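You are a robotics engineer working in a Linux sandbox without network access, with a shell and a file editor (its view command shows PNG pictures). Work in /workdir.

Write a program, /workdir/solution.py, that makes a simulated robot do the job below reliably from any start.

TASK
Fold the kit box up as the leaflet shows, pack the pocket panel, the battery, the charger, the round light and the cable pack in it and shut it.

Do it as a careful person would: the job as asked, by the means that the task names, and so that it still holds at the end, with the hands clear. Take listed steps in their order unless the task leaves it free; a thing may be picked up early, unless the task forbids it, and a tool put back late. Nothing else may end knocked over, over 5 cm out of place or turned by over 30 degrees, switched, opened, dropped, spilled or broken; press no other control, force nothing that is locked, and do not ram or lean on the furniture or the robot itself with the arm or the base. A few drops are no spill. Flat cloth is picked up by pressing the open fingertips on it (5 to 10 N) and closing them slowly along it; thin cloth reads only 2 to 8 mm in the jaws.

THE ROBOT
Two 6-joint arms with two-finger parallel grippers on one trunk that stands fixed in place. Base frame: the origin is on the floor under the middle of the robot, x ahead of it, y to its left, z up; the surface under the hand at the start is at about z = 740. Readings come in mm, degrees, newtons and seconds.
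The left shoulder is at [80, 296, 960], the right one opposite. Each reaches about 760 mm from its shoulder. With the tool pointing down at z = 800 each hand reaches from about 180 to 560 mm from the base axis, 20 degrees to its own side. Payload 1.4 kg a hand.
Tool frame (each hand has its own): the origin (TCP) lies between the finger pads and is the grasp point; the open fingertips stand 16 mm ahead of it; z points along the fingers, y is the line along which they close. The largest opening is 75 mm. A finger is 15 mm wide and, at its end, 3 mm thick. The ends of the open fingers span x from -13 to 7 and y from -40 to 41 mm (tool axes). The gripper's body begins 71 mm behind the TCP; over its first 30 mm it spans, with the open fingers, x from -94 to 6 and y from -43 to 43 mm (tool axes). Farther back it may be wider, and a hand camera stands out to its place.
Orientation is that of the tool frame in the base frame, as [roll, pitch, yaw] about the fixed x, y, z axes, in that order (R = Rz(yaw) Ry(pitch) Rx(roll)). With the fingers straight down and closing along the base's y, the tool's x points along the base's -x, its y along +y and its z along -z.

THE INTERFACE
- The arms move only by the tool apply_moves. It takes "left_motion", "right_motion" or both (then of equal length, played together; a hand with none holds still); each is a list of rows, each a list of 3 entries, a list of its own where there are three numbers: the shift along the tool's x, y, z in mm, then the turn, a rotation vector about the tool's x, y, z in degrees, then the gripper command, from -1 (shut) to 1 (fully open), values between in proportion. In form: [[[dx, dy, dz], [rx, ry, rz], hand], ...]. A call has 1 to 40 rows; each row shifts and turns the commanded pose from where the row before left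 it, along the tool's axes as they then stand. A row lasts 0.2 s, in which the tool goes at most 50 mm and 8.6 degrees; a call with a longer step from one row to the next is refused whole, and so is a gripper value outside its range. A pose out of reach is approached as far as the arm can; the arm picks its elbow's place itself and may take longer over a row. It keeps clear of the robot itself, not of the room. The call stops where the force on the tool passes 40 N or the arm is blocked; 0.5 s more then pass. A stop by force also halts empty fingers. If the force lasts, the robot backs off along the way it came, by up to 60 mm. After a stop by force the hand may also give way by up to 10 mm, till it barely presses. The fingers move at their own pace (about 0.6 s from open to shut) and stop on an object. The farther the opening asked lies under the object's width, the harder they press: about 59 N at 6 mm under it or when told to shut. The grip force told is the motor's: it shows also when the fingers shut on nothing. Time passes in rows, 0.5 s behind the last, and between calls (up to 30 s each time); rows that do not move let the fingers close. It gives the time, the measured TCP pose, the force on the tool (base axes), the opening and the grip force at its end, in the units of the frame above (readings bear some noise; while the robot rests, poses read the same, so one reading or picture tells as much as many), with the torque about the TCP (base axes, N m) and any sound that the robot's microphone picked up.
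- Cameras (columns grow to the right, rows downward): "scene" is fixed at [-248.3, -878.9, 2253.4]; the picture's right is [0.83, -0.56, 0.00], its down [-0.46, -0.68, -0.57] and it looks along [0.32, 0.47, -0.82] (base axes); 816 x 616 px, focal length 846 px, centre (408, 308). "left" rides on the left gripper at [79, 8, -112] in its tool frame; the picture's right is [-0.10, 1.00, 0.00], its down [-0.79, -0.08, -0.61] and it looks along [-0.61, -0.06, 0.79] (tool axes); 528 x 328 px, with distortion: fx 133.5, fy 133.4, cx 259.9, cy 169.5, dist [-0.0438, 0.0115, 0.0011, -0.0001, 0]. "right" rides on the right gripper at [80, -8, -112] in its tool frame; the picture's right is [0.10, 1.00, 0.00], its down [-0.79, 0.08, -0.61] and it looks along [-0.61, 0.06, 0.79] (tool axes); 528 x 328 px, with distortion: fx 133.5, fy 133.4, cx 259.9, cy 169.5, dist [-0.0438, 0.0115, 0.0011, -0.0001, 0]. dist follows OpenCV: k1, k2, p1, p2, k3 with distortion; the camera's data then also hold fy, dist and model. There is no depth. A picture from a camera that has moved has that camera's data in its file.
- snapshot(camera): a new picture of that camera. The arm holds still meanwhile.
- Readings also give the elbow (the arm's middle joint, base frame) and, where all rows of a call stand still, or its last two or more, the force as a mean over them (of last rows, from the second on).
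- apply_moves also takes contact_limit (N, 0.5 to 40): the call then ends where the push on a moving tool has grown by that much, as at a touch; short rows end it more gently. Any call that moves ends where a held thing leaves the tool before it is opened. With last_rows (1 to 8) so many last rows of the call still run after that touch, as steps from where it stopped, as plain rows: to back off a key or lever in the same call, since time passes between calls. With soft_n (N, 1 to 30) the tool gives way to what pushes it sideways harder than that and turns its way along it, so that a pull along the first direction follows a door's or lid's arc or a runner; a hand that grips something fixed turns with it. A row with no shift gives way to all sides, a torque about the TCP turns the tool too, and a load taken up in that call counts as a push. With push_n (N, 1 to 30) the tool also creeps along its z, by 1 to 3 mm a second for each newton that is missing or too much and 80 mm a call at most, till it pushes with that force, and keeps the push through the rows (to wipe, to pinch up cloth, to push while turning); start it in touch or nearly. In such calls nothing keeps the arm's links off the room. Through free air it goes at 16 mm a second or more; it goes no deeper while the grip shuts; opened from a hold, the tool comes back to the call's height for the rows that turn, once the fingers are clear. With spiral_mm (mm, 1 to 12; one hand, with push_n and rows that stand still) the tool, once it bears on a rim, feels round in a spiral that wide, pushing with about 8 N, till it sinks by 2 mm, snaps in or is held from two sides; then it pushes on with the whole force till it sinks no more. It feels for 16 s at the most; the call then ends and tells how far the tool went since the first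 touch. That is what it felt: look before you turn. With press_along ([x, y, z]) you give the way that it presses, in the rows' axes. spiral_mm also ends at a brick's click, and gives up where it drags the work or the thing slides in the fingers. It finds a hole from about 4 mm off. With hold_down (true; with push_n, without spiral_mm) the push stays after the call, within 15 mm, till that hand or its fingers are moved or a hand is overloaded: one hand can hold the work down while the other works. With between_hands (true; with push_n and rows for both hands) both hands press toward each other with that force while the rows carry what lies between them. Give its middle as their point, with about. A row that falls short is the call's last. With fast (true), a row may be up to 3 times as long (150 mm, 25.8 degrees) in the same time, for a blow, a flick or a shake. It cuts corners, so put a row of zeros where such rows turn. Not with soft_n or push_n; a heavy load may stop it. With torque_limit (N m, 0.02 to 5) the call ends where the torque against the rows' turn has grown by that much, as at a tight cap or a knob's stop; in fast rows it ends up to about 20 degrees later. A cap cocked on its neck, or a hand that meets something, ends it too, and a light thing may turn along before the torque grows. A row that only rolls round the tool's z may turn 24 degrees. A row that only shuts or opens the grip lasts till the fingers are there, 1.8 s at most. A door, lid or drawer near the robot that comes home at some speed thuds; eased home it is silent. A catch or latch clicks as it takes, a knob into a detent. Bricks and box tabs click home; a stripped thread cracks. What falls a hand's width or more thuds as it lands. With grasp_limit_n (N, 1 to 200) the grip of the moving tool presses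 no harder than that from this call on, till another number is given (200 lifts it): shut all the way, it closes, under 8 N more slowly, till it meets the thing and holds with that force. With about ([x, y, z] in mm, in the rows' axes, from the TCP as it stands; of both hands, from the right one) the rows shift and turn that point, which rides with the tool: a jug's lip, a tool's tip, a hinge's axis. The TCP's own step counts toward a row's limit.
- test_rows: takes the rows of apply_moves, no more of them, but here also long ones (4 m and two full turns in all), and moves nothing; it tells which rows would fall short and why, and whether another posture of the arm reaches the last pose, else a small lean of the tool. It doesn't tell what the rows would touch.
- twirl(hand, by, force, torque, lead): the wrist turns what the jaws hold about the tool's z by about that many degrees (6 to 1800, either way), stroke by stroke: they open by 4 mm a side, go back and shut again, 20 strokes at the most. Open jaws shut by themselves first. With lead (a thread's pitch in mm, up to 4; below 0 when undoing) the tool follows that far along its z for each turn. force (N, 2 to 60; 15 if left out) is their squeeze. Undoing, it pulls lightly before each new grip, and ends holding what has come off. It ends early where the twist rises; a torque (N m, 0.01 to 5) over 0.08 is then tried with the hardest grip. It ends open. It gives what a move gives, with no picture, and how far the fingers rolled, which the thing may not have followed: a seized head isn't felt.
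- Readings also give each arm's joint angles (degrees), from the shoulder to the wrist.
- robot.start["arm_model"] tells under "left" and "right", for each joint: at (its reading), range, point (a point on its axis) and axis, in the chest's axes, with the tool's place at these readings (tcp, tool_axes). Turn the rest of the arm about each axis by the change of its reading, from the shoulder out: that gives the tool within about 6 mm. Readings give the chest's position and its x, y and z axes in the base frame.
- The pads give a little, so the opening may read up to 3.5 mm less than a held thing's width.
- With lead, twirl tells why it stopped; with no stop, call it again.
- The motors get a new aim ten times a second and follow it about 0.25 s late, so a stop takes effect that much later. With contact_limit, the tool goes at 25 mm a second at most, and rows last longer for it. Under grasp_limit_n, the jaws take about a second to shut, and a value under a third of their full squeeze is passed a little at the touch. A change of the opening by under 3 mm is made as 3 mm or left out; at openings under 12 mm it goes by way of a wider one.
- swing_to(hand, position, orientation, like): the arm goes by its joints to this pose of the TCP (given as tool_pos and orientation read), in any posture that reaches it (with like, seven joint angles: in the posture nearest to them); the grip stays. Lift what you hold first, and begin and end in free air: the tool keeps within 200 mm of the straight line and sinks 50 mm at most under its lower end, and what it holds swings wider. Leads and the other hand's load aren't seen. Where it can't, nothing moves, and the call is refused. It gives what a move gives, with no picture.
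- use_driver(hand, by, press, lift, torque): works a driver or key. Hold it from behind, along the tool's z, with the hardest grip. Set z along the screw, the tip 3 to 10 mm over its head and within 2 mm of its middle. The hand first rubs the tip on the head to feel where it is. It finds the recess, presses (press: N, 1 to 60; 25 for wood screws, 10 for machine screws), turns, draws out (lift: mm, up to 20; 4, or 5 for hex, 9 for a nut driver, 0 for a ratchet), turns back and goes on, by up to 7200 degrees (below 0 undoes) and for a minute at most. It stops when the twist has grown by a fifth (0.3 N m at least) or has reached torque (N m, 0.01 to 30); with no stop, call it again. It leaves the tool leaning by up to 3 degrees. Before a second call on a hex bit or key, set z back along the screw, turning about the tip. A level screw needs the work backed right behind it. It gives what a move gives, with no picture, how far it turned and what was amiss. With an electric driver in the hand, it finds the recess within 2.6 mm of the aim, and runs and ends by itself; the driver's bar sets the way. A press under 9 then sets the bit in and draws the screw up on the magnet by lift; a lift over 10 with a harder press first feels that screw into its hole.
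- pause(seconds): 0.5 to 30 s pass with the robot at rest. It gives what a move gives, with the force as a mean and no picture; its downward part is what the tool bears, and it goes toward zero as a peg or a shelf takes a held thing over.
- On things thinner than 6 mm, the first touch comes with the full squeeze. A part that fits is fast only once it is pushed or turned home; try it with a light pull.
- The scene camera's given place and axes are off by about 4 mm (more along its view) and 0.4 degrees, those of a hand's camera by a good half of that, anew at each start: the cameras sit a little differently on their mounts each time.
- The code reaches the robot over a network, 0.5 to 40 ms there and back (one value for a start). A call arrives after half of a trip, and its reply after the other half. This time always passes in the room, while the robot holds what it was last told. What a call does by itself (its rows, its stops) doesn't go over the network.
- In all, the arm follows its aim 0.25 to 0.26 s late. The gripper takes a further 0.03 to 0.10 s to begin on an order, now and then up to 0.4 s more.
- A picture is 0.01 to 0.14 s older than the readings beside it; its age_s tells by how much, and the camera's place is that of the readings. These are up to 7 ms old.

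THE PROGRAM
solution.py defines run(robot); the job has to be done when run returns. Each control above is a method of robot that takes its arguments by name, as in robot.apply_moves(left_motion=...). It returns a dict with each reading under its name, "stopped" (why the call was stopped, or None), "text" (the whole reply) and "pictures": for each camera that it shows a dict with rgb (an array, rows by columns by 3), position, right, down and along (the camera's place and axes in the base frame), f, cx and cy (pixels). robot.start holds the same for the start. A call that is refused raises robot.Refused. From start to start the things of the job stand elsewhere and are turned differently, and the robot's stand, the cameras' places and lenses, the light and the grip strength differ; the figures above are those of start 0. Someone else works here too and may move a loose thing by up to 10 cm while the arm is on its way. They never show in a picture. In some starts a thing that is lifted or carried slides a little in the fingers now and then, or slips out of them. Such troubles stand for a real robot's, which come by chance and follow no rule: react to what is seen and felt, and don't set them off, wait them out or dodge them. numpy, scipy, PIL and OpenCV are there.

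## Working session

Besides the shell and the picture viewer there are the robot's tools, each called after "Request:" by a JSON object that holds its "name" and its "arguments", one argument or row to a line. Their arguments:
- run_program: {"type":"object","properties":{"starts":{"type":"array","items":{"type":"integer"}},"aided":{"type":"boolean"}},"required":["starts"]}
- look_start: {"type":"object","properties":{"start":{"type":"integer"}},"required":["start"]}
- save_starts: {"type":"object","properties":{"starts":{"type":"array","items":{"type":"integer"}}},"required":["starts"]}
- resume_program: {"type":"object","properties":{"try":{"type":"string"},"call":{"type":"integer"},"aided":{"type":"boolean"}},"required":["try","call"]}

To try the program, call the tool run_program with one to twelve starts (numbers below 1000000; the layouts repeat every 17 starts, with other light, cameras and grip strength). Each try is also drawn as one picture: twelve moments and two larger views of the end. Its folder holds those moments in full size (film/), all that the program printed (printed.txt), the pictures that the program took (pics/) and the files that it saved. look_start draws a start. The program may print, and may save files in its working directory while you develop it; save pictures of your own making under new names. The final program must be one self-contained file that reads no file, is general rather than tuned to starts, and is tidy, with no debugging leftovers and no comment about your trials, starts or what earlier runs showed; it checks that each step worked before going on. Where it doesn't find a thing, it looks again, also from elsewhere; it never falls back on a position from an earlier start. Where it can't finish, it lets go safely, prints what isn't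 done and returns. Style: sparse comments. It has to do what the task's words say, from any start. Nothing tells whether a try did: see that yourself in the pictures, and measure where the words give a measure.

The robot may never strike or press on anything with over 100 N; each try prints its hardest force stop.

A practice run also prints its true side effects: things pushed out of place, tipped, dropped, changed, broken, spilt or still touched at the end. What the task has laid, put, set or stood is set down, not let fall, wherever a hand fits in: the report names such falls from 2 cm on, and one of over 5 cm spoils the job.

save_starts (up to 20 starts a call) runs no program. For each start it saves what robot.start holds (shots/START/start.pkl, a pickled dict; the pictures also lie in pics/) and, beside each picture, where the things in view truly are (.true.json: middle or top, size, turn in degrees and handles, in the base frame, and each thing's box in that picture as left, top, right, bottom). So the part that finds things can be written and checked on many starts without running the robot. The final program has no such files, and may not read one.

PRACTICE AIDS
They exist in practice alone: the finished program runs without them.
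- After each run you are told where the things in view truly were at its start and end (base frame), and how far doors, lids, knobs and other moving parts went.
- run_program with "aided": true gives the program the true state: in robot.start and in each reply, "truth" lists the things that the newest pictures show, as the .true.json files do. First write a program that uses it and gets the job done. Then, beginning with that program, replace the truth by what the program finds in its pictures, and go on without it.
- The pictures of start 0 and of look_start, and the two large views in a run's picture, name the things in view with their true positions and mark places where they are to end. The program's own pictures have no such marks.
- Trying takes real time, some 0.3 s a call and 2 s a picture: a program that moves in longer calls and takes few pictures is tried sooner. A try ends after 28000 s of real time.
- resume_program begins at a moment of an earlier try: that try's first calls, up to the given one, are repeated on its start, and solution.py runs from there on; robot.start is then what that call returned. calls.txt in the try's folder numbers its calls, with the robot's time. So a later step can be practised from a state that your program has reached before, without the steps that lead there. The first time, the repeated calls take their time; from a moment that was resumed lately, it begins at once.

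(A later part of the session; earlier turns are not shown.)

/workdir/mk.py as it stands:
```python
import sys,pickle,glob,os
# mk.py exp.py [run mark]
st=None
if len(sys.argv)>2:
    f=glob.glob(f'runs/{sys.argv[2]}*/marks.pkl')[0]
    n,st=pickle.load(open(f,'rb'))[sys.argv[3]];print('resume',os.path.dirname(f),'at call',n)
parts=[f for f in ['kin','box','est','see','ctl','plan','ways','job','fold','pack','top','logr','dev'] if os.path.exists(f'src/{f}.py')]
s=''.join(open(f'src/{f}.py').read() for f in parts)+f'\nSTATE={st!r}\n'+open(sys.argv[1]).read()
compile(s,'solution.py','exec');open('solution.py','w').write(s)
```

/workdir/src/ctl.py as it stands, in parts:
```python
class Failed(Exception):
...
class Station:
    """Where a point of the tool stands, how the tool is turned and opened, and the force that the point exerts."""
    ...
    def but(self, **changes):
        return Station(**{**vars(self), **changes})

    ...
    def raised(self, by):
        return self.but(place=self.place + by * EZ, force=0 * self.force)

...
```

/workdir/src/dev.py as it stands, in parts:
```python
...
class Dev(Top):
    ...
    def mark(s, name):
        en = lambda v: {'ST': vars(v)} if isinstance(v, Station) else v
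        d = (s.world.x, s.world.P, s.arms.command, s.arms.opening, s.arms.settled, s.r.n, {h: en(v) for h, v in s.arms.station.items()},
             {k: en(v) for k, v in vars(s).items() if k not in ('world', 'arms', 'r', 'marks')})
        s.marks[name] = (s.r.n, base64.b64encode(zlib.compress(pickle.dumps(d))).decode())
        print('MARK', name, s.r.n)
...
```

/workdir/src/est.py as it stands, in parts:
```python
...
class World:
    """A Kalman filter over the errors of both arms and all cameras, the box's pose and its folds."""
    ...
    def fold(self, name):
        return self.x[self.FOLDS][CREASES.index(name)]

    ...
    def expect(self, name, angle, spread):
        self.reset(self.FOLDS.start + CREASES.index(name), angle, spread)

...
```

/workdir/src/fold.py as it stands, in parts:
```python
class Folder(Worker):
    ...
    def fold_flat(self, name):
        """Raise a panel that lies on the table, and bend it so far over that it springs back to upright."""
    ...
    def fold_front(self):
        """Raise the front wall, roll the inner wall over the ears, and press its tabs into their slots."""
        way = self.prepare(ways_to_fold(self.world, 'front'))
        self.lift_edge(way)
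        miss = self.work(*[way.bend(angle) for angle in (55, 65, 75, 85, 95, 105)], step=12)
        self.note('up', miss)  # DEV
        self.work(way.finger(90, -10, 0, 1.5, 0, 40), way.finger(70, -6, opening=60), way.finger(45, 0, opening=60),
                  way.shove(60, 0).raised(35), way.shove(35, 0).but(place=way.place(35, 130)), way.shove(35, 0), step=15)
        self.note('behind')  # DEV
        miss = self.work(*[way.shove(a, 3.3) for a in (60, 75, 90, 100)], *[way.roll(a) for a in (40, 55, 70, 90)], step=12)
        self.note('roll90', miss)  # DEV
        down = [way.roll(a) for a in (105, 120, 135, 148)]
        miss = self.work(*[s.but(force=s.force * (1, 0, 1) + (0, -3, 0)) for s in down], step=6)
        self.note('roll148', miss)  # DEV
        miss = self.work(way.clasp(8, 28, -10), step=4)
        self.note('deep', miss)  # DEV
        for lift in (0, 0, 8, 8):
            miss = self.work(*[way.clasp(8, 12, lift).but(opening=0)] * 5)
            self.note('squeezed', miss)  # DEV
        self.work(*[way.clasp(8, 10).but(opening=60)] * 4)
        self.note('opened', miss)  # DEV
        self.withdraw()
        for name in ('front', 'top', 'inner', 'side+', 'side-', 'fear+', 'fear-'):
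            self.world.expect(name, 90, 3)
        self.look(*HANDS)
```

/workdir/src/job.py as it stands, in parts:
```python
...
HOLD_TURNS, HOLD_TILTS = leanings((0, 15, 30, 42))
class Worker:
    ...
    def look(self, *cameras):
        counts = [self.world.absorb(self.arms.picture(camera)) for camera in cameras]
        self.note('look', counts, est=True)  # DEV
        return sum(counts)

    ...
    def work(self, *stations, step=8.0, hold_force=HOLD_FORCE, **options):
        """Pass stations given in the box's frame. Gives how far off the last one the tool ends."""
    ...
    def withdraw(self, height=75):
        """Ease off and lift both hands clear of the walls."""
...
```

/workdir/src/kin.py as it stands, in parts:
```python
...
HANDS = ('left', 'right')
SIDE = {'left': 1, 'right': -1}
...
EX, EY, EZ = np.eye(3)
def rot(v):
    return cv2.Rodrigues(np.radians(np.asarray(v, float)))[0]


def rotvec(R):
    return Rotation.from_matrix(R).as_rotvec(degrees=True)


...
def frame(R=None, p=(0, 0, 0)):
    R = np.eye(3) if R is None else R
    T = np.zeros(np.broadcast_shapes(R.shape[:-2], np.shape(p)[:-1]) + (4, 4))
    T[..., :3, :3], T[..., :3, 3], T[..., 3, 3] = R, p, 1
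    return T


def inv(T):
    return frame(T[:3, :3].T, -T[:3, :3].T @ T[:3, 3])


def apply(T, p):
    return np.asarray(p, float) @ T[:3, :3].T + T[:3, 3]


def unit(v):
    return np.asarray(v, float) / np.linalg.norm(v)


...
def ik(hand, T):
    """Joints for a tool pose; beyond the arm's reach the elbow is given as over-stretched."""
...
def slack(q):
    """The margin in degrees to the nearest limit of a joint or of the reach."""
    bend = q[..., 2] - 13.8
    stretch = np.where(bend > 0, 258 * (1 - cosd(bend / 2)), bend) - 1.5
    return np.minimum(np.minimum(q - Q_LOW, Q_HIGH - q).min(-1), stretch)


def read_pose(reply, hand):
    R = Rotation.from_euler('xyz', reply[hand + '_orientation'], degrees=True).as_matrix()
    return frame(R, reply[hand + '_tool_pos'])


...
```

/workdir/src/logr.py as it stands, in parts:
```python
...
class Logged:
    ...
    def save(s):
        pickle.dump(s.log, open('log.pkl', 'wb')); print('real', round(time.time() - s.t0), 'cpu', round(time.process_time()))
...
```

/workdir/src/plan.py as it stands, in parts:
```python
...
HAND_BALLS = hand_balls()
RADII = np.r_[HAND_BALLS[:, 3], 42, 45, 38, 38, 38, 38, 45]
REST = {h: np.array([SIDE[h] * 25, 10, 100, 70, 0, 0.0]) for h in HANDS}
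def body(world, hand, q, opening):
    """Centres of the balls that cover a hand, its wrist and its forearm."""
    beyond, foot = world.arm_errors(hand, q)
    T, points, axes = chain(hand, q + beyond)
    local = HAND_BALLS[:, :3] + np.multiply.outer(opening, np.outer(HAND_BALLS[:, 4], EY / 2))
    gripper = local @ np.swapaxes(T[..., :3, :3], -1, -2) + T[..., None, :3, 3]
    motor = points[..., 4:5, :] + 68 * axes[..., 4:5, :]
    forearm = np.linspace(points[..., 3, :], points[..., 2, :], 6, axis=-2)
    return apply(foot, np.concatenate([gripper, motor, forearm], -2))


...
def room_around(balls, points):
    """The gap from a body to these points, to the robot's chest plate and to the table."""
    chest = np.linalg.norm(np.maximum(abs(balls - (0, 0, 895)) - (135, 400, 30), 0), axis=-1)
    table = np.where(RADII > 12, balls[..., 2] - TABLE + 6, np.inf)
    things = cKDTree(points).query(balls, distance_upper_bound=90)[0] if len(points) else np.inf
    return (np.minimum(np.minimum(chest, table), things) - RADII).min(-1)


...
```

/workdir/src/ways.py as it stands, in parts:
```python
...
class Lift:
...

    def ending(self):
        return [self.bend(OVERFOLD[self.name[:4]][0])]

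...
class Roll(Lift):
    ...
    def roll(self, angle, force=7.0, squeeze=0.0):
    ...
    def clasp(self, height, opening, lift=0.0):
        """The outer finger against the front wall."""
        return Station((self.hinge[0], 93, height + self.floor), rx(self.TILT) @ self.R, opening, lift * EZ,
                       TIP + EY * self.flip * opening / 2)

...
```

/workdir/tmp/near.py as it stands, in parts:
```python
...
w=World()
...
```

```bash
cd /workdir && python3 - <<'E'
s=open('src/fold.py').read()
i=s.index("        miss = self.work(way.clasp(8, 28, -10), step=4)")
s=s[:i]+'''        self.work(way.clasp(8, 28, -10), *[way.pinch(8)] * 6, step=4)
        self.note('squeezed')  # DEV
        self.seat_tabs(way)
        self.withdraw()
        for name in ('front', 'top', 'inner', 'side+', 'side-', 'fear+', 'fear-'):
            self.world.expect(name, 90, 1)
        self.look(*HANDS)

    def seat_tabs(self, way):
        """Stroke the inner wall down in a light grip, then press on its top, till the tabs have clicked."""
        self.arms.heard, top = '', Station((way.hinge[0], 85, 57 + way.floor), way.R, 0)
        for _ in range(3):
            self.work(way.astride(15), *[way.astride(15)] * 2, step=15)
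            self.work(*[way.pinch(15)] * 8, *[way.pinch(13, 24)] * 3, grasp_limit_n=8)
            self.note('stroked')  # DEV
            self.work(*[way.astride(10)] * 3, way.astride(72), *[top.raised(15)] * 2, top.raised(3), top,
                      *[top.but(force=-22 * EZ)] * 3, top, top.raised(15), step=15, hold_force=20, grasp_limit_n=200)
            self.note('pressed')  # DEV
            if 'click' in self.arms.heard:
                return
            self.work(*[way.astride(72)] * 3)
        raise Failed('the tabs did not click into their slots')
'''
open('src/fold.py','w').write(s)
s=open('src/ways.py').read()
s=s.replace('''    def ending(self):
        return [self.roll(30)''','''    def pinch(self, height, down=0.0):
        return self.clasp(height, 10, -down).but(opening=0)

    def astride(self, height):
        return self.clasp(height, 10).but(opening=34)

    def ending(self):
        return [self.roll(30)''')
open('src/ways.py','w').write(s)
E
cat > exp/f1.py <<'E'
def main(d):
    d.fold_front();d.mark('front')
    for n in ('wing+','wing-','flap'): d.fold_flat(n);d.mark(n)
E
python3 mk.py exp/f1.py 028 bear-
```

```text
resume runs/028_start3 at call 125
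```

Request:
{"name": "resume_program", "arguments": {
  "try": "runs/028_start3",
  "call": 125,
  "aided": true
}}

```text
start 3: the program ran to its end; ended at 296 s after 21 calls; force stops 0; side effects: none; picture: runs/035_start3/film.png
truly, at the start (base frame, mm): kit box middle [418.0, 99.0, 741.0], turned 176.0 degrees; pocket panel middle [614.0, -240.0, 748.0], turned 37.0 degrees; kit box inside top [418.0, 97.0, 743.0], turned 176.0 degrees; battery middle [360.0, -354.0, 749.0], turned -117.0 degrees; charger middle [642.0, 182.0, 749.0], turned -112.0 degrees; round light middle [500.0, 467.0, 749.0], turned 55.0 degrees; cable pack middle [312.0, 369.0, 749.0], turned -174.0 degrees; kit box right front ear middle [298.0, 225.0, 741.0], turned to -0.0 degrees (shut 90.0, open 0.0); kit box front wall middle [426.0, 217.0, 741.0], turned to -0.0 degrees (shut 90.0, open 0.0); kit box wall top middle [428.0, 246.0, 741.0], turned to -0.0 degrees (shut 90.0, open 0.0); kit box inner wall middle [430.0, 276.0, 741.0], turned to -0.0 degrees (shut 90.0, open 0.0); kit box right side middle [290.0, 107.0, 741.0], turned to 0.0 degrees (shut 90.0, open 0.0); kit box lid flap middle [395.0, -240.0, 741.0], turned to 0.0 degrees (shut 90.0, open 0.0); kit box left front ear middle [554.0, 207.0, 741.0], turned to -0.0 degrees (shut 90.0, open 0.0); kit box right back ear middle [282.0, -10.0, 741.0], turned to 0.0 degrees (shut 90.0, open 0.0); kit box left side middle [546.0, 90.0, 741.0], turned to 0.0 degrees (shut 90.0, open 0.0)
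truly, at the end (base frame, mm): kit box middle [368.0, 99.0, 741.0], turned -178.0 degrees; pocket panel middle [614.0, -240.0, 748.0], turned 37.0 degrees; kit box inside top [368.0, 97.0, 743.0], turned -178.0 degrees; battery middle [360.0, -354.0, 749.0], turned -117.0 degrees; charger middle [642.0, 182.0, 749.0], turned -112.0 degrees; round light middle [500.0, 467.0, 749.0], turned 55.0 degrees; cable pack middle [312.0, 369.0, 749.0], turned -174.0 degrees; kit box left lid wing middle [495.0, -131.0, 742.0], turned to 0.2 degrees (shut 90.0, open 0.0); kit box lid middle [377.0, -132.0, 742.0], turned to -0.1 degrees (shut 90.0, open 0.0); kit box right lid wing middle [260.0, -140.0, 742.0], turned to 0.3 degrees (shut 90.0, open 0.0); kit box lid flap middle [381.0, -241.0, 742.0], turned to 0.0 degrees (shut 90.0, open 0.0); kit box back wall middle [373.0, -20.0, 742.0], turned to 0.1 degrees (shut 90.0, open 0.0); kit box right back ear middle [300.0, 10.0, 768.0], turned to 94.7 degrees (shut 90.0, open 0.0); kit box left back ear middle [444.0, 13.0, 768.0], turned to 89.7 degrees (shut 90.0, open 0.0); kit box right side middle [267.0, 95.0, 768.0], turned to 90.4 degrees (shut 90.0, open 0.0); kit box left side middle [470.0, 103.0, 768.0], turned to 89.4 degrees (shut 90.0, open 0.0)
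truly, parts that move: kit box right front ear turns from 90 (shut) to 0 (open) degrees: -0 at the start, -0 to 97 on the way, 89.6 at the end; kit box front wall turns from 90 (shut) to 0 (open) degrees: -0 at the start, -0 to 90.6 on the way, 89.5 at the end; kit box wall top turns from 90 (shut) to 0 (open) degrees: -0 at the start, -0 to 98 on the way, 88.1 at the end; kit box inner wall turns from 90 (shut) to 0 (open) degrees: -0 at the start, -0 to 110.5 on the way, 91.1 at the end; kit box right side turns from 90 (shut) to 0 (open) degrees: 0 at the start, 0 to 90.5 on the way, 90.4 at the end; kit box lid flap turns from 90 (shut) to 0 (open) degrees: 0 at the start, 0 to 0 on the way, 0 at the end; kit box left front ear turns from 90 (shut) to 0 (open) degrees: -0 at the start, -0 to 97 on the way, 89.6 at the end; kit box right back ear turns from 90 (shut) to 0 (open) degrees: 0 at the start, 0 to 94.8 on the way, 94.7 at the end
```

```bash
cd /workdir && cat runs/035*/out.txt | cut -c1-200
```

```text
choose front left [ 0.  91.5] flip 1 lean 0 cost [ 0.1  0.   0.1 15. ] spot [  0. -60.]
240s look [164, 173] #128 b368,98,2 lbe=90 lfe=83 ls=88 rbe=95 rfe=83 rs=90 | est [367.9  98.8   2.4] side+=87~0 fear+=84~1 bear+=89~1 side-=89~0 fear-=86~2 bear-=93~5
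243s hold [ 0.9 -0.4  0.3] #129 b368,98,2  F [-0.  -0.3  0.3] w75
245s down [0.8 0.5 0.7] #130 b368,98,2  F [-0.9  0.1  6. ] w75
246s pry1 [ 0.2  0.6 -0.6] #131 b368,98,2 FW=5 iw=3 wt=3 F [-1.3  9.4 -0.7] w75
251s pry2 [-0.2 -4.2  0.8] #132 b368,98,2 FW=14 iw=14 wt=20 F [3.8 7.4 2.2] w75
253s rel #133 b368,98,2 FW=1 iw=1 wt=7 F [-0.3  0.7 -0.1] w75
257s 45 [-1.9 -1.6 -1.7] #134 b368,98,2 FW=24 iw=14 wt=27 F [ 1.8  4.2 -0.9] w75
260s up [-0.8 -1.4  0.3] #135 b368,98,2 FW=90 iw=8 lfe=91 rfe=90 rs=86 wt=25 F [0.9 1.7 1.4] w30
265s behind #136 b368,98,2 FW=43 iw=1 ls=86 rfe=83 wt=12 F [-2.1  0.2  1.3] w60
269s roll90 [ 0.3  0.5 -2.3] #137 b368,99,2 FW=91 iw=13 lfe=97 rfe=97 wt=76 F [-2.   1.   3.6] w57
271s roll148 [-0.9 -0.5  2.5] #138 b368,99,2 iw=46 lfe=92 rfe=92 rs=90 wt=98 F [-0.2  2.5  8.7] w30
274s squeezed #139 b368,98,2 iw=110 lfe=90 rfe=90 wt=70 F [ 3.  -0.5  6.1] w8
281s stroked #141 b368,99,2 iw=99 wt=82 F [ 0.4 -1.8 12.9] w9 [click]
288s pressed #142 b368,99,2 iw=91 wt=88 F [ 0.8 -0.4 -0.4] w0
290s look [122, 218] #145 b368,99,2 ls=89 | est [367.2  99.1   2.5] front=90~0 top=90~1 inner=90~1 side+=89~1 fear+=90~1 bear+=89~1 side-=89~0 fear-=90~1 bear-=93~5
MARK front 145
choose wing+ right [  97. -278.] flip 1 lean 0 cost [ 0.6  0.   0.6 30. ] spot [ -60. -280.]
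!! 146 None ['row 17 (row 17: the arm would meet the other arm; short by 29.0 mm and 9.0 degrees)']
FAILED an arm was held up on its way ['fold_flat', 'prepare', 'travel']
real 73 cpu 6
```

```bash
cd /workdir && cat tmp/near.py; cat > tmp/a.py <<'E'
exec(open('/workdir/tmp/lib.py').read())
L=pickle.load(open(glob.glob(f'runs/{sys.argv[1]}*/log.pkl')[0],'rb'))
mv=[l for l in L if l[0]=='apply_moves']
T=dict(mv[-2][2]['cmd']);kw=mv[-1][1];w=World();w.SAG=0*w.SAG
for i in range(len(kw['left_motion'])):
    q={};b={}
    for h in HANDS:
        d,r,g=kw[h+'_motion'][i];T[h]=T[h]@frame(rot(r),d);q[h]=ik(h,T[h]);b[h]=body(w,h,q[h],np.array((g+1)*37.5))
    D=np.linalg.norm(b['left'][:,None]-b['right'],axis=-1)-RADII[:,None]-RADII
    print(i+1,D.min().round(),np.unravel_index(D.argmin(),D.shape),T['left'][:3,3],q['left'],T['right'][:3,3],q['right'])
r=mv[-1][2];print(r['text'])
E
python3 tmp/a.py 035 | sed 's/np.int64//g'
```

```text
exec(open('/workdir/tmp/lib.py').read())
w=World()
for f in sorted(glob.glob(f'runs/{sys.argv[1]}*/log.pkl')):
    L=pickle.load(open(f,'rb'));best=(999,)
    for n,k,r in L:
        if n!='apply_moves':continue
        for h in HANDS:
            q=ik(h,read_pose(r,h));b=body(w,h,q,r[h+'_grip_width'])
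            d=np.linalg.norm(np.maximum(abs(b-(0,0,895))-(135,400,30),0),axis=-1)-RADII
            if any(key.startswith(h) and "robot's body" in str(v) for key,v in r.items()): print(f,h,'MEET',round(d.min()),d.argmin(),b[d.argmin()],q)
            else: best=min(best,(round(d.min()),h,int(d.argmin()),*b[d.argmin()].round().tolist()))
    if best[0]<45: print(f,best)
1 85.0 ((11), (2)) [364.  179.5 834.5] [-14.   22.7 112.2  38.2 -10.5  17.9] [384.6  18.6 824.2] [ 36.8  39.9  88.7  42.2   6.1 -83.1]
2 86.0 ((11), (2)) [364.  179.5 834.5] [-14.   22.7 112.2  38.2 -10.5  17.9] [406.1  -4.3 818.3] [ 33.   42.4  85.3  45.9   5.3 -85.1]
3 106.0 ((11), (2)) [364.  179.5 834.5] [-14.   22.7 112.2  38.2 -10.5  17.9] [434.5 -41.9 809.5] [ 27.5  46.1  80.2  51.3   4.2 -88.1]
4 138.0 ((12), (2)) [364.  179.5 834.5] [-14.   22.7 112.2  38.2 -10.5  17.9] [458.  -82.9 801. ] [ 21.9  49.9  75.1  56.8   3.1 -91.2]
5 178.0 ((12), (2)) [364.  179.5 834.5] [-14.   22.7 112.2  38.2 -10.5  17.9] [ 476.1 -126.5  792.7] [ 16.3  53.7  70.   62.3   2.  -94.2]
6 226.0 ((12), (2)) [364.  179.5 834.5] [-14.   22.7 112.2  38.2 -10.5  17.9] [ 488.4 -172.1  784.7] [ 10.7  57.5  64.9  67.8   0.9 -97.2]
7 193.0 ((12), (2)) [372.1 161.9 830.5] [-19.3  25.8 107.8  39.2  -7.4   7.7] [ 489.3 -176.5  784. ] [ 10.2  57.8  64.4  68.4   0.8 -97.5]
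8 154.0 ((12), (2)) [381.1 139.5 827. ] [-25.2  29.1 103.   40.2  -4.   -3.5] [ 489.3 -176.5  784. ] [ 10.2  57.8  64.4  68.4   0.8 -97.5]
9 123.0 ((12), (2)) [389.2 113.3 824.7] [-31.   32.4  98.2  41.2  -0.5 -14.7] [ 489.3 -176.5  784. ] [ 10.2  57.8  64.4  68.4   0.8 -97.5]
10 92.0 ((21), (2)) [395.4  82.8 823.5] [-36.9  35.8  93.4  42.3   2.9 -25.9] [ 489.3 -176.5  784. ] [ 10.2  57.8  64.4  68.4   0.8 -97.5]
11 67.0 ((20), (2)) [398.3  48.1 823.4] [-42.7  39.1  88.6  43.3   6.3 -37.1] [ 489.3 -176.5  784. ] [ 10.2  57.8  64.4  68.4   0.8 -97.5]
12 69.0 ((20), (2)) [396.7   9.5 824.2] [-48.6  42.5  83.8  44.3   9.7 -48.4] [ 489.3 -176.5  784. ] [ 10.2  57.8  64.4  68.4   0.8 -97.5]
13 60.0 ((21), (25)) [389.2 -32.4 825.8] [-54.5  45.8  79.   45.3  13.1 -59.6] [ 489.3 -176.5  784. ] [ 10.2  57.8  64.4  68.4   0.8 -97.5]
14 48.0 ((21), (26)) [374.7 -76.4 827.7] [-60.3  49.1  74.2  46.4  16.5 -70.8] [ 489.3 -176.5  784. ] [ 10.2  57.8  64.4  68.4   0.8 -97.5]
15 44.0 ((21), (27)) [ 353.6 -119.4  829.6] [-66.   52.4  69.5  47.4  19.8 -81.6] [ 489.3 -176.5  784. ] [ 10.2  57.8  64.4  68.4   0.8 -97.5]
16 52.0 ((21), (27)) [ 326.9 -159.2  831.3] [-71.3  55.4  65.2  48.3  22.9 -91.7] [ 489.3 -176.5  784. ] [ 10.2  57.8  64.4  68.4   0.8 -97.5]
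17 68.0 ((22), (27)) [ 306.4 -183.6  832.1] [-74.6  57.3  62.4  48.9  24.9 -98.2] [ 489.3 -176.5  784. ] [ 10.2  57.8  64.4  68.4   0.8 -97.5]
18 72.0 ((2), (26)) [ 295.3 -195.3  832.4] [ -76.3   58.2   61.1   49.2   25.9 -101.3] [ 489.3 -176.5  784. ] [ 10.2  57.8  64.4  68.4   0.8 -97.5]
clock: 295.9
left_tool_pos: [325.6, -161.1, 830.8]
left_orientation: [168.6, -23.0, 21.1]
left_ft_force: [-1.3, 4.5, 0.4]
left_torque: [-0.02, -0.01, 0.0]
left_grip_width: 0.0
left_finger_force: 43.8
left_joint angles: [71.5, 55.5, 0.0, 65.2, 48.0, 113.1, -92.1]
left_elbow: [135.2, 75.1, 1110.0]
left hand out of reach, approached as far as the arm can: row 17 (row 17: the arm would meet the other arm; short by 29.0 mm and 9.0 degrees)
right_tool_pos: [489.2, -177.1, 784.0]
right_orientation: [-169.3, 0.6, 92.8]
right_ft_force: [-3.1, -1.0, 0.3]
right_torque: [0.02, -0.01, 0.0]
right_grip_width: 75.1
right_finger_force: 0.1
right_joint angles: [10.1, 57.9, 0.0, 64.3, 68.5, 89.2, 97.3]
right_elbow: [300.1, -257.2, 1100.0]
left joints allow a turn about the tool's z of: [20.0, 0.0]
right joints allow a turn about the tool's z of: [20.0, 0.0]
chest position: [0.1, 0.1, 960.1]
chest axes: [[1.0, 0.0, 0.0], [0.0, 1.0, 0.0], [0.0, 0.0, 1.0]]
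```

```bash
cd /workdir && ls runs/035*/film; python3 -c "
from PIL import Image
im=Image.open('runs/035_start3/film.png');im.crop((0,600,1280,1000)).save('tmp/m.png')"
```

```text
00_236s.png
01_236s.png
02_251s.png
03_251s.png
04_251s.png
05_265s.png
06_265s.png
07_281s.png
08_281s.png
09_281s.png
10_296s.png
11_296s.png
```

View /workdir/tmp/m.png

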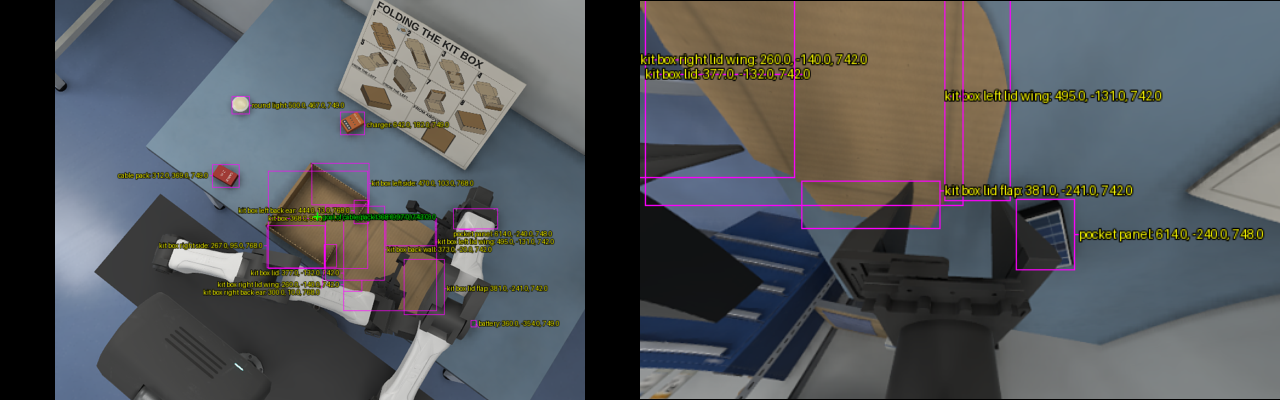

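```bash
cd /workdir && cat > exp/t1.py <<'E'
def main(d):
    for h in HANDS:
        T=read_pose(d.arms.reply,h)
        for k in range(6):
            for s in (-1,1):
                v=np.eye(6)[k]*s*np.array([10,10,10,4,4,4])
                rows=[[(v[:3]@T[:3,:3]).tolist(),(v[3:]@T[:3,:3]).tolist(),-1 if h=='left' else 1]]*10
                r=d.r.test_rows(**{h+'_motion':rows})
                print(h,k,s,r['text'][:150].replace('\n',' '))
E
python3 mk.py exp/t1.py
```

```text
(no output)
```

Request:
{"name": "resume_program", "arguments": {
  "try": "runs/035_start3",
  "call": 146,
  "aided": true
}}

```text
start 3: the program ran to its end; ended at 296 s after 24 calls; force stops 0; side effects: none; picture: runs/036_start3/film.png
truly, at the start (base frame, mm): kit box middle [418.0, 99.0, 741.0], turned 176.0 degrees; pocket panel middle [614.0, -240.0, 748.0], turned 37.0 degrees; kit box inside top [418.0, 97.0, 743.0], turned 176.0 degrees; battery middle [360.0, -354.0, 749.0], turned -117.0 degrees; charger middle [642.0, 182.0, 749.0], turned -112.0 degrees; round light middle [500.0, 467.0, 749.0], turned 55.0 degrees; cable pack middle [312.0, 369.0, 749.0], turned -174.0 degrees; kit box right front ear middle [298.0, 225.0, 741.0], turned to -0.0 degrees (shut 90.0, open 0.0); kit box front wall middle [426.0, 217.0, 741.0], turned to -0.0 degrees (shut 90.0, open 0.0); kit box wall top middle [428.0, 246.0, 741.0], turned to -0.0 degrees (shut 90.0, open 0.0); kit box inner wall middle [430.0, 276.0, 741.0], turned to -0.0 degrees (shut 90.0, open 0.0); kit box right side middle [290.0, 107.0, 741.0], turned to 0.0 degrees (shut 90.0, open 0.0); kit box lid flap middle [395.0, -240.0, 741.0], turned to 0.0 degrees (shut 90.0, open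 0.0); kit box left front ear middle [554.0, 207.0, 741.0], turned to -0.0 degrees (shut 90.0, open 0.0); kit box right back ear middle [282.0, -10.0, 741.0], turned to 0.0 degrees (shut 90.0, open 0.0); kit box left side middle [546.0, 90.0, 741.0], turned to 0.0 degrees (shut 90.0, open 0.0)
truly, at the end (base frame, mm): kit box middle [368.0, 99.0, 741.0], turned -178.0 degrees; pocket panel middle [614.0, -240.0, 748.0], turned 37.0 degrees; kit box inside top [368.0, 97.0, 743.0], turned -178.0 degrees; battery middle [360.0, -354.0, 749.0], turned -117.0 degrees; charger middle [642.0, 182.0, 749.0], turned -112.0 degrees; round light middle [500.0, 467.0, 749.0], turned 55.0 degrees; cable pack middle [312.0, 369.0, 749.0], turned -174.0 degrees; kit box left lid wing middle [495.0, -131.0, 742.0], turned to 0.2 degrees (shut 90.0, open 0.0); kit box lid middle [377.0, -132.0, 742.0], turned to -0.1 degrees (shut 90.0, open 0.0); kit box right lid wing middle [260.0, -140.0, 742.0], turned to 0.3 degrees (shut 90.0, open 0.0); kit box lid flap middle [381.0, -241.0, 742.0], turned to 0.0 degrees (shut 90.0, open 0.0); kit box back wall middle [373.0, -20.0, 742.0], turned to 0.1 degrees (shut 90.0, open 0.0); kit box right back ear middle [300.0, 10.0, 768.0], turned to 94.7 degrees (shut 90.0, open 0.0); kit box left back ear middle [444.0, 13.0, 768.0], turned to 89.7 degrees (shut 90.0, open 0.0); kit box right side middle [267.0, 95.0, 768.0], turned to 90.4 degrees (shut 90.0, open 0.0); kit box left side middle [470.0, 103.0, 768.0], turned to 89.4 degrees (shut 90.0, open 0.0)
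truly, parts that move: kit box right front ear turns from 90 (shut) to 0 (open) degrees: -0 at the start, -0 to 97 on the way, 89.6 at the end; kit box front wall turns from 90 (shut) to 0 (open) degrees: -0 at the start, -0 to 90.6 on the way, 89.5 at the end; kit box wall top turns from 90 (shut) to 0 (open) degrees: -0 at the start, -0 to 98 on the way, 88.1 at the end; kit box inner wall turns from 90 (shut) to 0 (open) degrees: -0 at the start, -0 to 110.5 on the way, 91.1 at the end; kit box right side turns from 90 (shut) to 0 (open) degrees: 0 at the start, 0 to 90.5 on the way, 90.4 at the end; kit box lid flap turns from 90 (shut) to 0 (open) degrees: 0 at the start, 0 to 0 on the way, 0 at the end; kit box left front ear turns from 90 (shut) to 0 (open) degrees: -0 at the start, -0 to 97 on the way, 89.6 at the end; kit box right back ear turns from 90 (shut) to 0 (open) degrees: 0 at the start, 0 to 94.8 on the way, 94.7 at the end
```

```bash
cd /workdir && cat runs/036*/out.txt | cut -c1-200
```

```text
left 0 -1 left hand would fall short: row 1, 2, 3, 4, 5, 6, 7, 8, 9, 10 (row 1: the arm would meet the other arm; short by 10.0 mm and 0.0 degrees; no clear pos
left 0 1 every row is in reach
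left 1 -1 left hand would fall short: row 1, 2, 3, 4, 5, 6, 7, 8, 9, 10 (row 1: the arm would meet the other arm; short by 10.0 mm and 0.0 degrees; no clear pos
left 1 1 every row is in reach
left 2 -1 every row is in reach
left 2 1 left hand would fall short: row 1, 2, 3, 4, 5, 6, 7, 8, 9, 10 (row 1: the arm would meet the other arm; short by 10.0 mm and 0.0 degrees; no clear pos
left 3 -1 every row is in reach
left 3 1 left hand would fall short: row 1, 2, 3, 4, 5, 6, 7, 8, 9, 10 (row 1: the arm would meet the other arm; short by 0.0 mm and 4.0 degrees; no clear post
left 4 -1 left hand would fall short: row 9, 10 (row 9: the arm would meet the robot's body; short by 0.0 mm and 4.0 degrees; no clear posture reaches the last 
left 4 1 left hand would fall short: row 1, 2, 3, 4, 5, 6, 7, 8, 9, 10 (row 1: the arm would meet the other arm; short by 0.0 mm and 4.0 degrees; no clear post
left 5 -1 left hand would fall short: row 7, 8, 9, 10 (row 7: joint 6 at its end (1 is at the shoulder); short by 1.0 mm and 4.0 degrees; no clear posture reach
left 5 1 left hand would fall short: row 1, 2, 3, 4, 5, 6, 7, 8, 9, 10 (row 1: the arm would meet the other arm; short by 0.0 mm and 4.0 degrees; no clear post
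right 0 -1 every row is in reach
right 0 1 right hand would fall short: row 1, 2, 3, 4, 5, 6, 7, 8, 9, 10 (row 1: the arm would meet the other arm; short by 10.0 mm and 0.0 degrees; no clear po
right 1 -1 every row is in reach
right 1 1 right hand would fall short: row 1, 2, 3, 4, 5, 6, 7, 8, 9, 10 (row 1: the arm would meet the other arm; short by 10.0 mm and 0.0 degrees; no clear po
right 2 -1 right hand would fall short: row 1, 2, 3, 4, 5, 6, 7, 8, 9, 10 (row 1: the arm would meet the other arm; short by 9.0 mm and 0.0 degrees; no clear pos
right 2 1 every row is in reach
right 3 -1 right hand would fall short: row 1, 2, 3, 4, 5, 6, 7, 8, 9, 10 (row 1: the arm would meet the other arm; short by 0.0 mm and 4.0 degrees; no clear pos
right 3 1 every row is in reach
right 4 -1 every row is in reach
right 4 1 right hand would fall short: row 1, 2, 3, 4, 5, 6, 7, 8, 9, 10 (row 1: the arm would meet the other arm; short by 0.0 mm and 4.0 degrees; no clear pos
right 5 -1 right hand would fall short: row 7, 8, 9, 10 (row 7: joint 6 at its end (1 is at the shoulder); short by 1.0 mm and 4.0 degrees; no clear posture reac
right 5 1 right hand would fall short: row 1, 2, 3, 4, 5, 6, 7, 8, 9, 10 (row 1: the arm would meet the other arm; short by 0.0 mm and 3.0 degrees; no clear pos
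real 4 cpu 1
```

```bash
cd /workdir && python3 - <<'E'
s=open('src/plan.py').read()
s=s.replace("42, 45, 38, 38, 38, 38, 45]","42, 45, 38, 38, 38, 38, 45, 43, 43, 43, 43, 48]")
s=s.replace('''    forearm = np.linspace(points[..., 3, :], points[..., 2, :], 6, axis=-2)
    return apply(foot, np.concatenate([gripper, motor, forearm], -2))''','''    forearm = np.linspace(points[..., 3, :], points[..., 2, :], 5, endpoint=False, axis=-2)
    upper_arm = np.linspace(points[..., 2, :], points[..., 1, :], 6, axis=-2)
    return apply(foot, np.concatenate([gripper, motor, forearm, upper_arm], -2))''').replace("a hand, its wrist and its forearm","a hand and its arm")
open('src/plan.py','w').write(s)
E
cat > exp/f1.py <<'E'
def main(d):
    for n in ('wing+','wing-','flap'): d.fold_flat(n);d.mark(n)
E
python3 mk.py exp/f1.py 035 front
```

```text
resume runs/035_start3 at call 145
```

Request:
{"name": "resume_program", "arguments": {
  "try": "runs/035_start3",
  "call": 145,
  "aided": true
}}

```text
start 3: the program ran to its end; ended at 290 s after 0 calls; force stops 0; side effects: none; picture: runs/037_start3/film.png
truly, at the start (base frame, mm): kit box middle [418.0, 99.0, 741.0], turned 176.0 degrees; pocket panel middle [614.0, -240.0, 748.0], turned 37.0 degrees; kit box inside top [418.0, 97.0, 743.0], turned 176.0 degrees; battery middle [360.0, -354.0, 749.0], turned -117.0 degrees; charger middle [642.0, 182.0, 749.0], turned -112.0 degrees; round light middle [500.0, 467.0, 749.0], turned 55.0 degrees; cable pack middle [312.0, 369.0, 749.0], turned -174.0 degrees; kit box right front ear middle [298.0, 225.0, 741.0], turned to -0.0 degrees (shut 90.0, open 0.0); kit box front wall middle [426.0, 217.0, 741.0], turned to -0.0 degrees (shut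 90.0, open 0.0); kit box wall top middle [428.0, 246.0, 741.0], turned to -0.0 degrees (shut 90.0, open 0.0); kit box inner wall middle [430.0, 276.0, 741.0], turned to -0.0 degrees (shut 90.0, open 0.0); kit box right side middle [290.0, 107.0, 741.0], turned to 0.0 degrees (shut 90.0, open 0.0); kit box lid flap middle [395.0, -240.0, 741.0], turned to 0.0 degrees (shut 90.0, open 0.0); kit box left front ear middle [554.0, 207.0, 741.0], turned to -0.0 degrees (shut 90.0, open 0.0); kit box right back ear middle [282.0, -10.0, 741.0], turned to 0.0 degrees (shut 90.0, open 0.0); kit box left side middle [546.0, 90.0, 741.0], turned to 0.0 degrees (shut 90.0, open 0.0)
truly, at the end (base frame, mm): kit box middle [368.0, 99.0, 741.0], turned -178.0 degrees; pocket panel middle [614.0, -240.0, 748.0], turned 37.0 degrees; kit box inside top [368.0, 97.0, 743.0], turned -178.0 degrees; battery middle [360.0, -354.0, 749.0], turned -117.0 degrees; charger middle [642.0, 182.0, 749.0], turned -112.0 degrees; round light middle [500.0, 467.0, 749.0], turned 55.0 degrees; cable pack middle [312.0, 369.0, 749.0], turned -174.0 degrees; kit box wall top middle [365.0, 187.0, 795.0], turned to 88.1 degrees (shut 90.0, open 0.0); kit box inner wall middle [365.0, 183.0, 769.0], turned to 91.1 degrees (shut 90.0, open 0.0); kit box front wall middle [365.0, 190.0, 768.0], turned to 89.5 degrees (shut 90.0, open 0.0); kit box right front ear middle [293.0, 184.0, 768.0], turned to 89.6 degrees (shut 90.0, open 0.0); kit box left front ear middle [437.0, 190.0, 768.0], turned to 89.6 degrees (shut 90.0, open 0.0); kit box right back ear middle [300.0, 10.0, 768.0], turned to 94.7 degrees (shut 90.0, open 0.0); kit box left back ear middle [444.0, 13.0, 768.0], turned to 89.7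 degrees (shut 90.0, open 0.0); kit box back wall middle [373.0, -20.0, 742.0], turned to 0.1 degrees (shut 90.0, open 0.0); kit box right side middle [267.0, 95.0, 768.0], turned to 90.4 degrees (shut 90.0, open 0.0)
truly, parts that move: kit box right front ear turns from 90 (shut) to 0 (open) degrees: -0 at the start, -0 to 97 on the way, 89.6 at the end; kit box front wall turns from 90 (shut) to 0 (open) degrees: -0 at the start, -0 to 90.6 on the way, 89.5 at the end; kit box wall top turns from 90 (shut) to 0 (open) degrees: -0 at the start, -0 to 98 on the way, 88.1 at the end; kit box inner wall turns from 90 (shut) to 0 (open) degrees: -0 at the start, -0 to 110.5 on the way, 91.1 at the end; kit box right side turns from 90 (shut) to 0 (open) degrees: 0 at the start, 0 to 90.5 on the way, 90.4 at the end; kit box lid flap turns from 90 (shut) to 0 (open) degrees: 0 at the start, 0 to 0 on the way, 0 at the end; kit box left front ear turns from 90 (shut) to 0 (open) degrees: -0 at the start, -0 to 97 on the way, 89.6 at the end; kit box right back ear turns from 90 (shut) to 0 (open) degrees: 0 at the start, 0 to 94.8 on the way, 94.7 at the end
```

```bash
cd /workdir && cat runs/037*/out.txt | cut -c1-170
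```

```text
choose wing+ right [  97. -218.] flip 1 lean 0 cost [106.4  37.8  68.6  30. ] spot [ -60. -220.]
FAILED the hands find no room ['fold_flat', 'prepare', 'choose']
real 2 cpu 3
```

```bash
cd /workdir && python3 - <<'E'
s=open('src/plan.py').read()
s=s.replace("    return (np.minimum(np.minimum(chest, table), things) - RADII).min(-1)","    return (np.minimum(np.minimum(chest, table), things) - RADII)[..., :-4].min(-1)")
open('src/plan.py','w').write(s)
E
python3 mk.py exp/f1.py 035 front
```

```text
resume runs/035_start3 at call 145
```

Request:
{"name": "resume_program", "arguments": {
  "try": "runs/035_start3",
  "call": 145,
  "aided": true
}}

```text
start 3: the program ran to its end; ended at 299 s after 5 calls; force stops 0; side effects: kb box lid is still touched; picture: runs/038_start3/film.png
truly, at the start (base frame, mm): kit box middle [418.0, 99.0, 741.0], turned 176.0 degrees; pocket panel middle [614.0, -240.0, 748.0], turned 37.0 degrees; kit box inside top [418.0, 97.0, 743.0], turned 176.0 degrees; battery middle [360.0, -354.0, 749.0], turned -117.0 degrees; charger middle [642.0, 182.0, 749.0], turned -112.0 degrees; round light middle [500.0, 467.0, 749.0], turned 55.0 degrees; cable pack middle [312.0, 369.0, 749.0], turned -174.0 degrees; kit box right front ear middle [298.0, 225.0, 741.0], turned to -0.0 degrees (shut 90.0, open 0.0); kit box front wall middle [426.0, 217.0, 741.0], turned to -0.0 degrees (shut 90.0, open 0.0); kit box wall top middle [428.0, 246.0, 741.0], turned to -0.0 degrees (shut 90.0, open 0.0); kit box inner wall middle [430.0, 276.0, 741.0], turned to -0.0 degrees (shut 90.0, open 0.0); kit box right side middle [290.0, 107.0, 741.0], turned to 0.0 degrees (shut 90.0, open 0.0); kit box lid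 flap middle [395.0, -240.0, 741.0], turned to 0.0 degrees (shut 90.0, open 0.0); kit box left front ear middle [554.0, 207.0, 741.0], turned to -0.0 degrees (shut 90.0, open 0.0); kit box right back ear middle [282.0, -10.0, 741.0], turned to 0.0 degrees (shut 90.0, open 0.0); kit box left side middle [546.0, 90.0, 741.0], turned to 0.0 degrees (shut 90.0, open 0.0)
truly, at the end (base frame, mm): kit box middle [368.0, 99.0, 742.0], turned -178.0 degrees; pocket panel middle [614.0, -240.0, 748.0], turned 37.0 degrees; kit box inside top [368.0, 97.0, 743.0], turned -178.0 degrees; battery middle [360.0, -354.0, 749.0], turned -117.0 degrees; charger middle [642.0, 182.0, 749.0], turned -112.0 degrees; round light middle [500.0, 467.0, 749.0], turned 55.0 degrees; cable pack middle [312.0, 369.0, 749.0], turned -174.0 degrees; kit box left lid wing middle [495.0, -131.0, 742.0], turned to 0.2 degrees (shut 90.0, open 0.0); kit box right lid wing middle [260.0, -140.0, 742.0], turned to 0.3 degrees (shut 90.0, open 0.0); kit box lid middle [377.0, -132.0, 741.0], turned to 0.0 degrees (shut 90.0, open 0.0); kit box lid flap middle [381.0, -241.0, 742.0], turned to 0.1 degrees (shut 90.0, open 0.0); kit box back wall middle [373.0, -19.0, 741.0], turned to -0.0 degrees (shut 90.0, open 0.0); kit box right back ear middle [300.0, 10.0, 768.0], turned to 94.7 degrees (shut 90.0, open 0.0); kit box left back ear middle [444.0, 13.0, 768.0], turned to 89.7 degrees (shut 90.0, open 0.0); kit box right side middle [267.0, 95.0, 768.0], turned to 90.4 degrees (shut 90.0, open 0.0); kit box left side middle [470.0, 103.0, 768.0], turned to 89.4 degrees (shut 90.0, open 0.0)
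truly, parts that move: kit box right front ear turns from 90 (shut) to 0 (open) degrees: -0 at the start, -0 to -0 on the way, -0 at the end; kit box front wall turns from 90 (shut) to 0 (open) degrees: -0 at the start, -0 to 89.5 on the way, 89.5 at the end; kit box wall top turns from 90 (shut) to 0 (open) degrees: -0 at the start, -0 to 88.1 on the way, 88.1 at the end; kit box inner wall turns from 90 (shut) to 0 (open) degrees: -0 at the start, -0 to 91.1 on the way, 91.1 at the end; kit box right side turns from 90 (shut) to 0 (open) degrees: 0 at the start, 0 to 90.4 on the way, 90.4 at the end; kit box lid flap turns from 90 (shut) to 0 (open) degrees: 0 at the start, 0 to 0.1 on the way, 0.1 at the end; kit box left front ear turns from 90 (shut) to 0 (open) degrees: -0 at the start, -0 to -0 on the way, -0 at the end; kit box right back ear turns from 90 (shut) to 0 (open) degrees: 0 at the start, 0 to 94.7 on the way, 94.7 at the end
```

```bash
cd /workdir && cat runs/038*/out.txt | cut -c1-170
```

```text
choose wing+ right [  97. -248.] flip 1 lean 0 cost [ 0.8  0.   0.8 30. ] spot [ -60. -250.]
296s look [266, 131] #148 b368,99,2 FW=90 iw=91 lbe=90 ls=89 rbe=95 rs=90 wt=88 | est [367.4  99.3   2.6] front=90~0 top=90~1 inner=90~1 side+=89~0 fear+=90~1 bear+=89~1 
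!! 149 None ["row 6 (row 6: the arm would meet the robot's body; short by 3.0 mm and 1.0 degrees)"]
298s hold [0. 0. 0.] #149 b368,99,2  F [-0.2  0.3  0.6] w75
!! 150 None ["row 1 (row 1: the arm would meet the robot's body; short by 21.0 mm and 4.0 degrees)"]
FAILED a hand was held up ['fold_flat', 'lift_edge', 'work']
real 7 cpu 3
```

```bash
cd /workdir && cat > exp/t2.py <<'E'
import re
def main(d):
    rng=np.random.default_rng(0);out=[]
    for h in HANDS:
      T0=read_pose(d.arms.reply,h);n=0
      while n<150:
        R=HOLD_TURNS[rng.integers(len(HOLD_TURNS))];p=np.array([400,SIDE[h]*rng.uniform(-200,540),rng.choice([750,770,800,850])])
        dirn=unit([-1,0,rng.choice([0,0,-1])]);p[2]-=dirn[2]*120
        Ts=frame(R,p+np.arange(39)[:,None]*6*dirn)
        ok=slack(ik(h,Ts))>2
        if not ok[0]: continue
        m=np.argmin(np.r_[ok,False])
        if room_around(body(d.world,h,ik(h,Ts[m-1]),np.array(0.)),[])>45: continue
        D=inv(T0)@Ts[0];g=float(rng.choice([-1,1]))
        rows=[[D[:3,3].tolist(),rotvec(D[:3,:3]).tolist(),g]]+[[(6*dirn@R).tolist(),[0,0,0],g]]*(m-1)
        out.append((h,Ts[:m],g,d.r.test_rows(**{h+'_motion':rows})['text']));n+=1
    pickle.dump(out,open('chest.pkl','wb'))
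E
python3 mk.py exp/t2.py
```

```text
(no output)
```

Request:
{"name": "run_program", "arguments": {
  "starts": [3],
  "aided": true
}}

```text
start 3: the program ran to its end; ended at 2 s after 300 calls; force stops 0; side effects: none; picture: runs/039_start3/film.png
truly, at the start (base frame, mm): kit box middle [418.0, 99.0, 741.0], turned 176.0 degrees; pocket panel middle [614.0, -240.0, 748.0], turned 37.0 degrees; kit box inside top [418.0, 97.0, 743.0], turned 176.0 degrees; battery middle [360.0, -354.0, 749.0], turned -117.0 degrees; charger middle [642.0, 182.0, 749.0], turned -112.0 degrees; round light middle [500.0, 467.0, 749.0], turned 55.0 degrees; cable pack middle [312.0, 369.0, 749.0], turned -174.0 degrees; kit box right front ear middle [298.0, 225.0, 741.0], turned to -0.0 degrees (shut 90.0, open 0.0); kit box front wall middle [426.0, 217.0, 741.0], turned to -0.0 degrees (shut 90.0, open 0.0); kit box wall top middle [428.0, 246.0, 741.0], turned to -0.0 degrees (shut 90.0, open 0.0); kit box inner wall middle [430.0, 276.0, 741.0], turned to -0.0 degrees (shut 90.0, open 0.0); kit box right side middle [290.0, 107.0, 741.0], turned to 0.0 degrees (shut 90.0, open 0.0); kit box lid flap middle [395.0, -240.0, 741.0], turned to 0.0 degrees (shut 90.0, open 0.0); kit box left front ear middle [554.0, 207.0, 741.0], turned to -0.0 degrees (shut 90.0, open 0.0); kit box right back ear middle [282.0, -10.0, 741.0], turned to 0.0 degrees (shut 90.0, open 0.0); kit box left side middle [546.0, 90.0, 741.0], turned to 0.0 degrees (shut 90.0, open 0.0)
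truly, at the end (base frame, mm): kit box middle [418.0, 99.0, 741.0], turned 176.0 degrees; pocket panel middle [614.0, -240.0, 748.0], turned 37.0 degrees; kit box inside top [418.0, 97.0, 743.0], turned 176.0 degrees; battery middle [360.0, -354.0, 749.0], turned -117.0 degrees; charger middle [642.0, 182.0, 749.0], turned -112.0 degrees; round light middle [500.0, 467.0, 749.0], turned 55.0 degrees; cable pack middle [312.0, 369.0, 749.0], turned -174.0 degrees; kit box right front ear middle [298.0, 225.0, 741.0], turned to -0.0 degrees (shut 90.0, open 0.0); kit box front wall middle [426.0, 217.0, 741.0], turned to -0.0 degrees (shut 90.0, open 0.0); kit box wall top middle [428.0, 246.0, 741.0], turned to -0.0 degrees (shut 90.0, open 0.0); kit box inner wall middle [430.0, 276.0, 741.0], turned to -0.0 degrees (shut 90.0, open 0.0); kit box right side middle [290.0, 107.0, 741.0], turned to 0.0 degrees (shut 90.0, open 0.0); kit box lid flap middle [395.0, -240.0, 741.0], turned to 0.0 degrees (shut 90.0, open 0.0); kit box left front ear middle [554.0, 207.0, 741.0], turned to -0.0 degrees (shut 90.0, open 0.0); kit box right back ear middle [282.0, -10.0, 741.0], turned to 0.0 degrees (shut 90.0, open 0.0); kit box left side middle [546.0, 90.0, 741.0], turned to 0.0 degrees (shut 90.0, open 0.0)
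truly, parts that move: kit box right front ear turns from 90 (shut) to 0 (open) degrees: -0 at the start, -0 to -0 on the way, -0 at the end; kit box front wall turns from 90 (shut) to 0 (open) degrees: -0 at the start, -0 to -0 on the way, -0 at the end; kit box wall top turns from 90 (shut) to 0 (open) degrees: -0 at the start, -0 to -0 on the way, -0 at the end; kit box inner wall turns from 90 (shut) to 0 (open) degrees: -0 at the start, -0 to -0 on the way, -0 at the end; kit box right side turns from 90 (shut) to 0 (open) degrees: 0 at the start, 0 to 0 on the way, 0 at the end; kit box lid flap turns from 90 (shut) to 0 (open) degrees: 0 at the start, 0 to 0 on the way, 0 at the end; kit box left front ear turns from 90 (shut) to 0 (open) degrees: -0 at the start, -0 to -0 on the way, -0 at the end; kit box right back ear turns from 90 (shut) to 0 (open) degrees: 0 at the start, 0 to 0 on the way, 0 at the end
```

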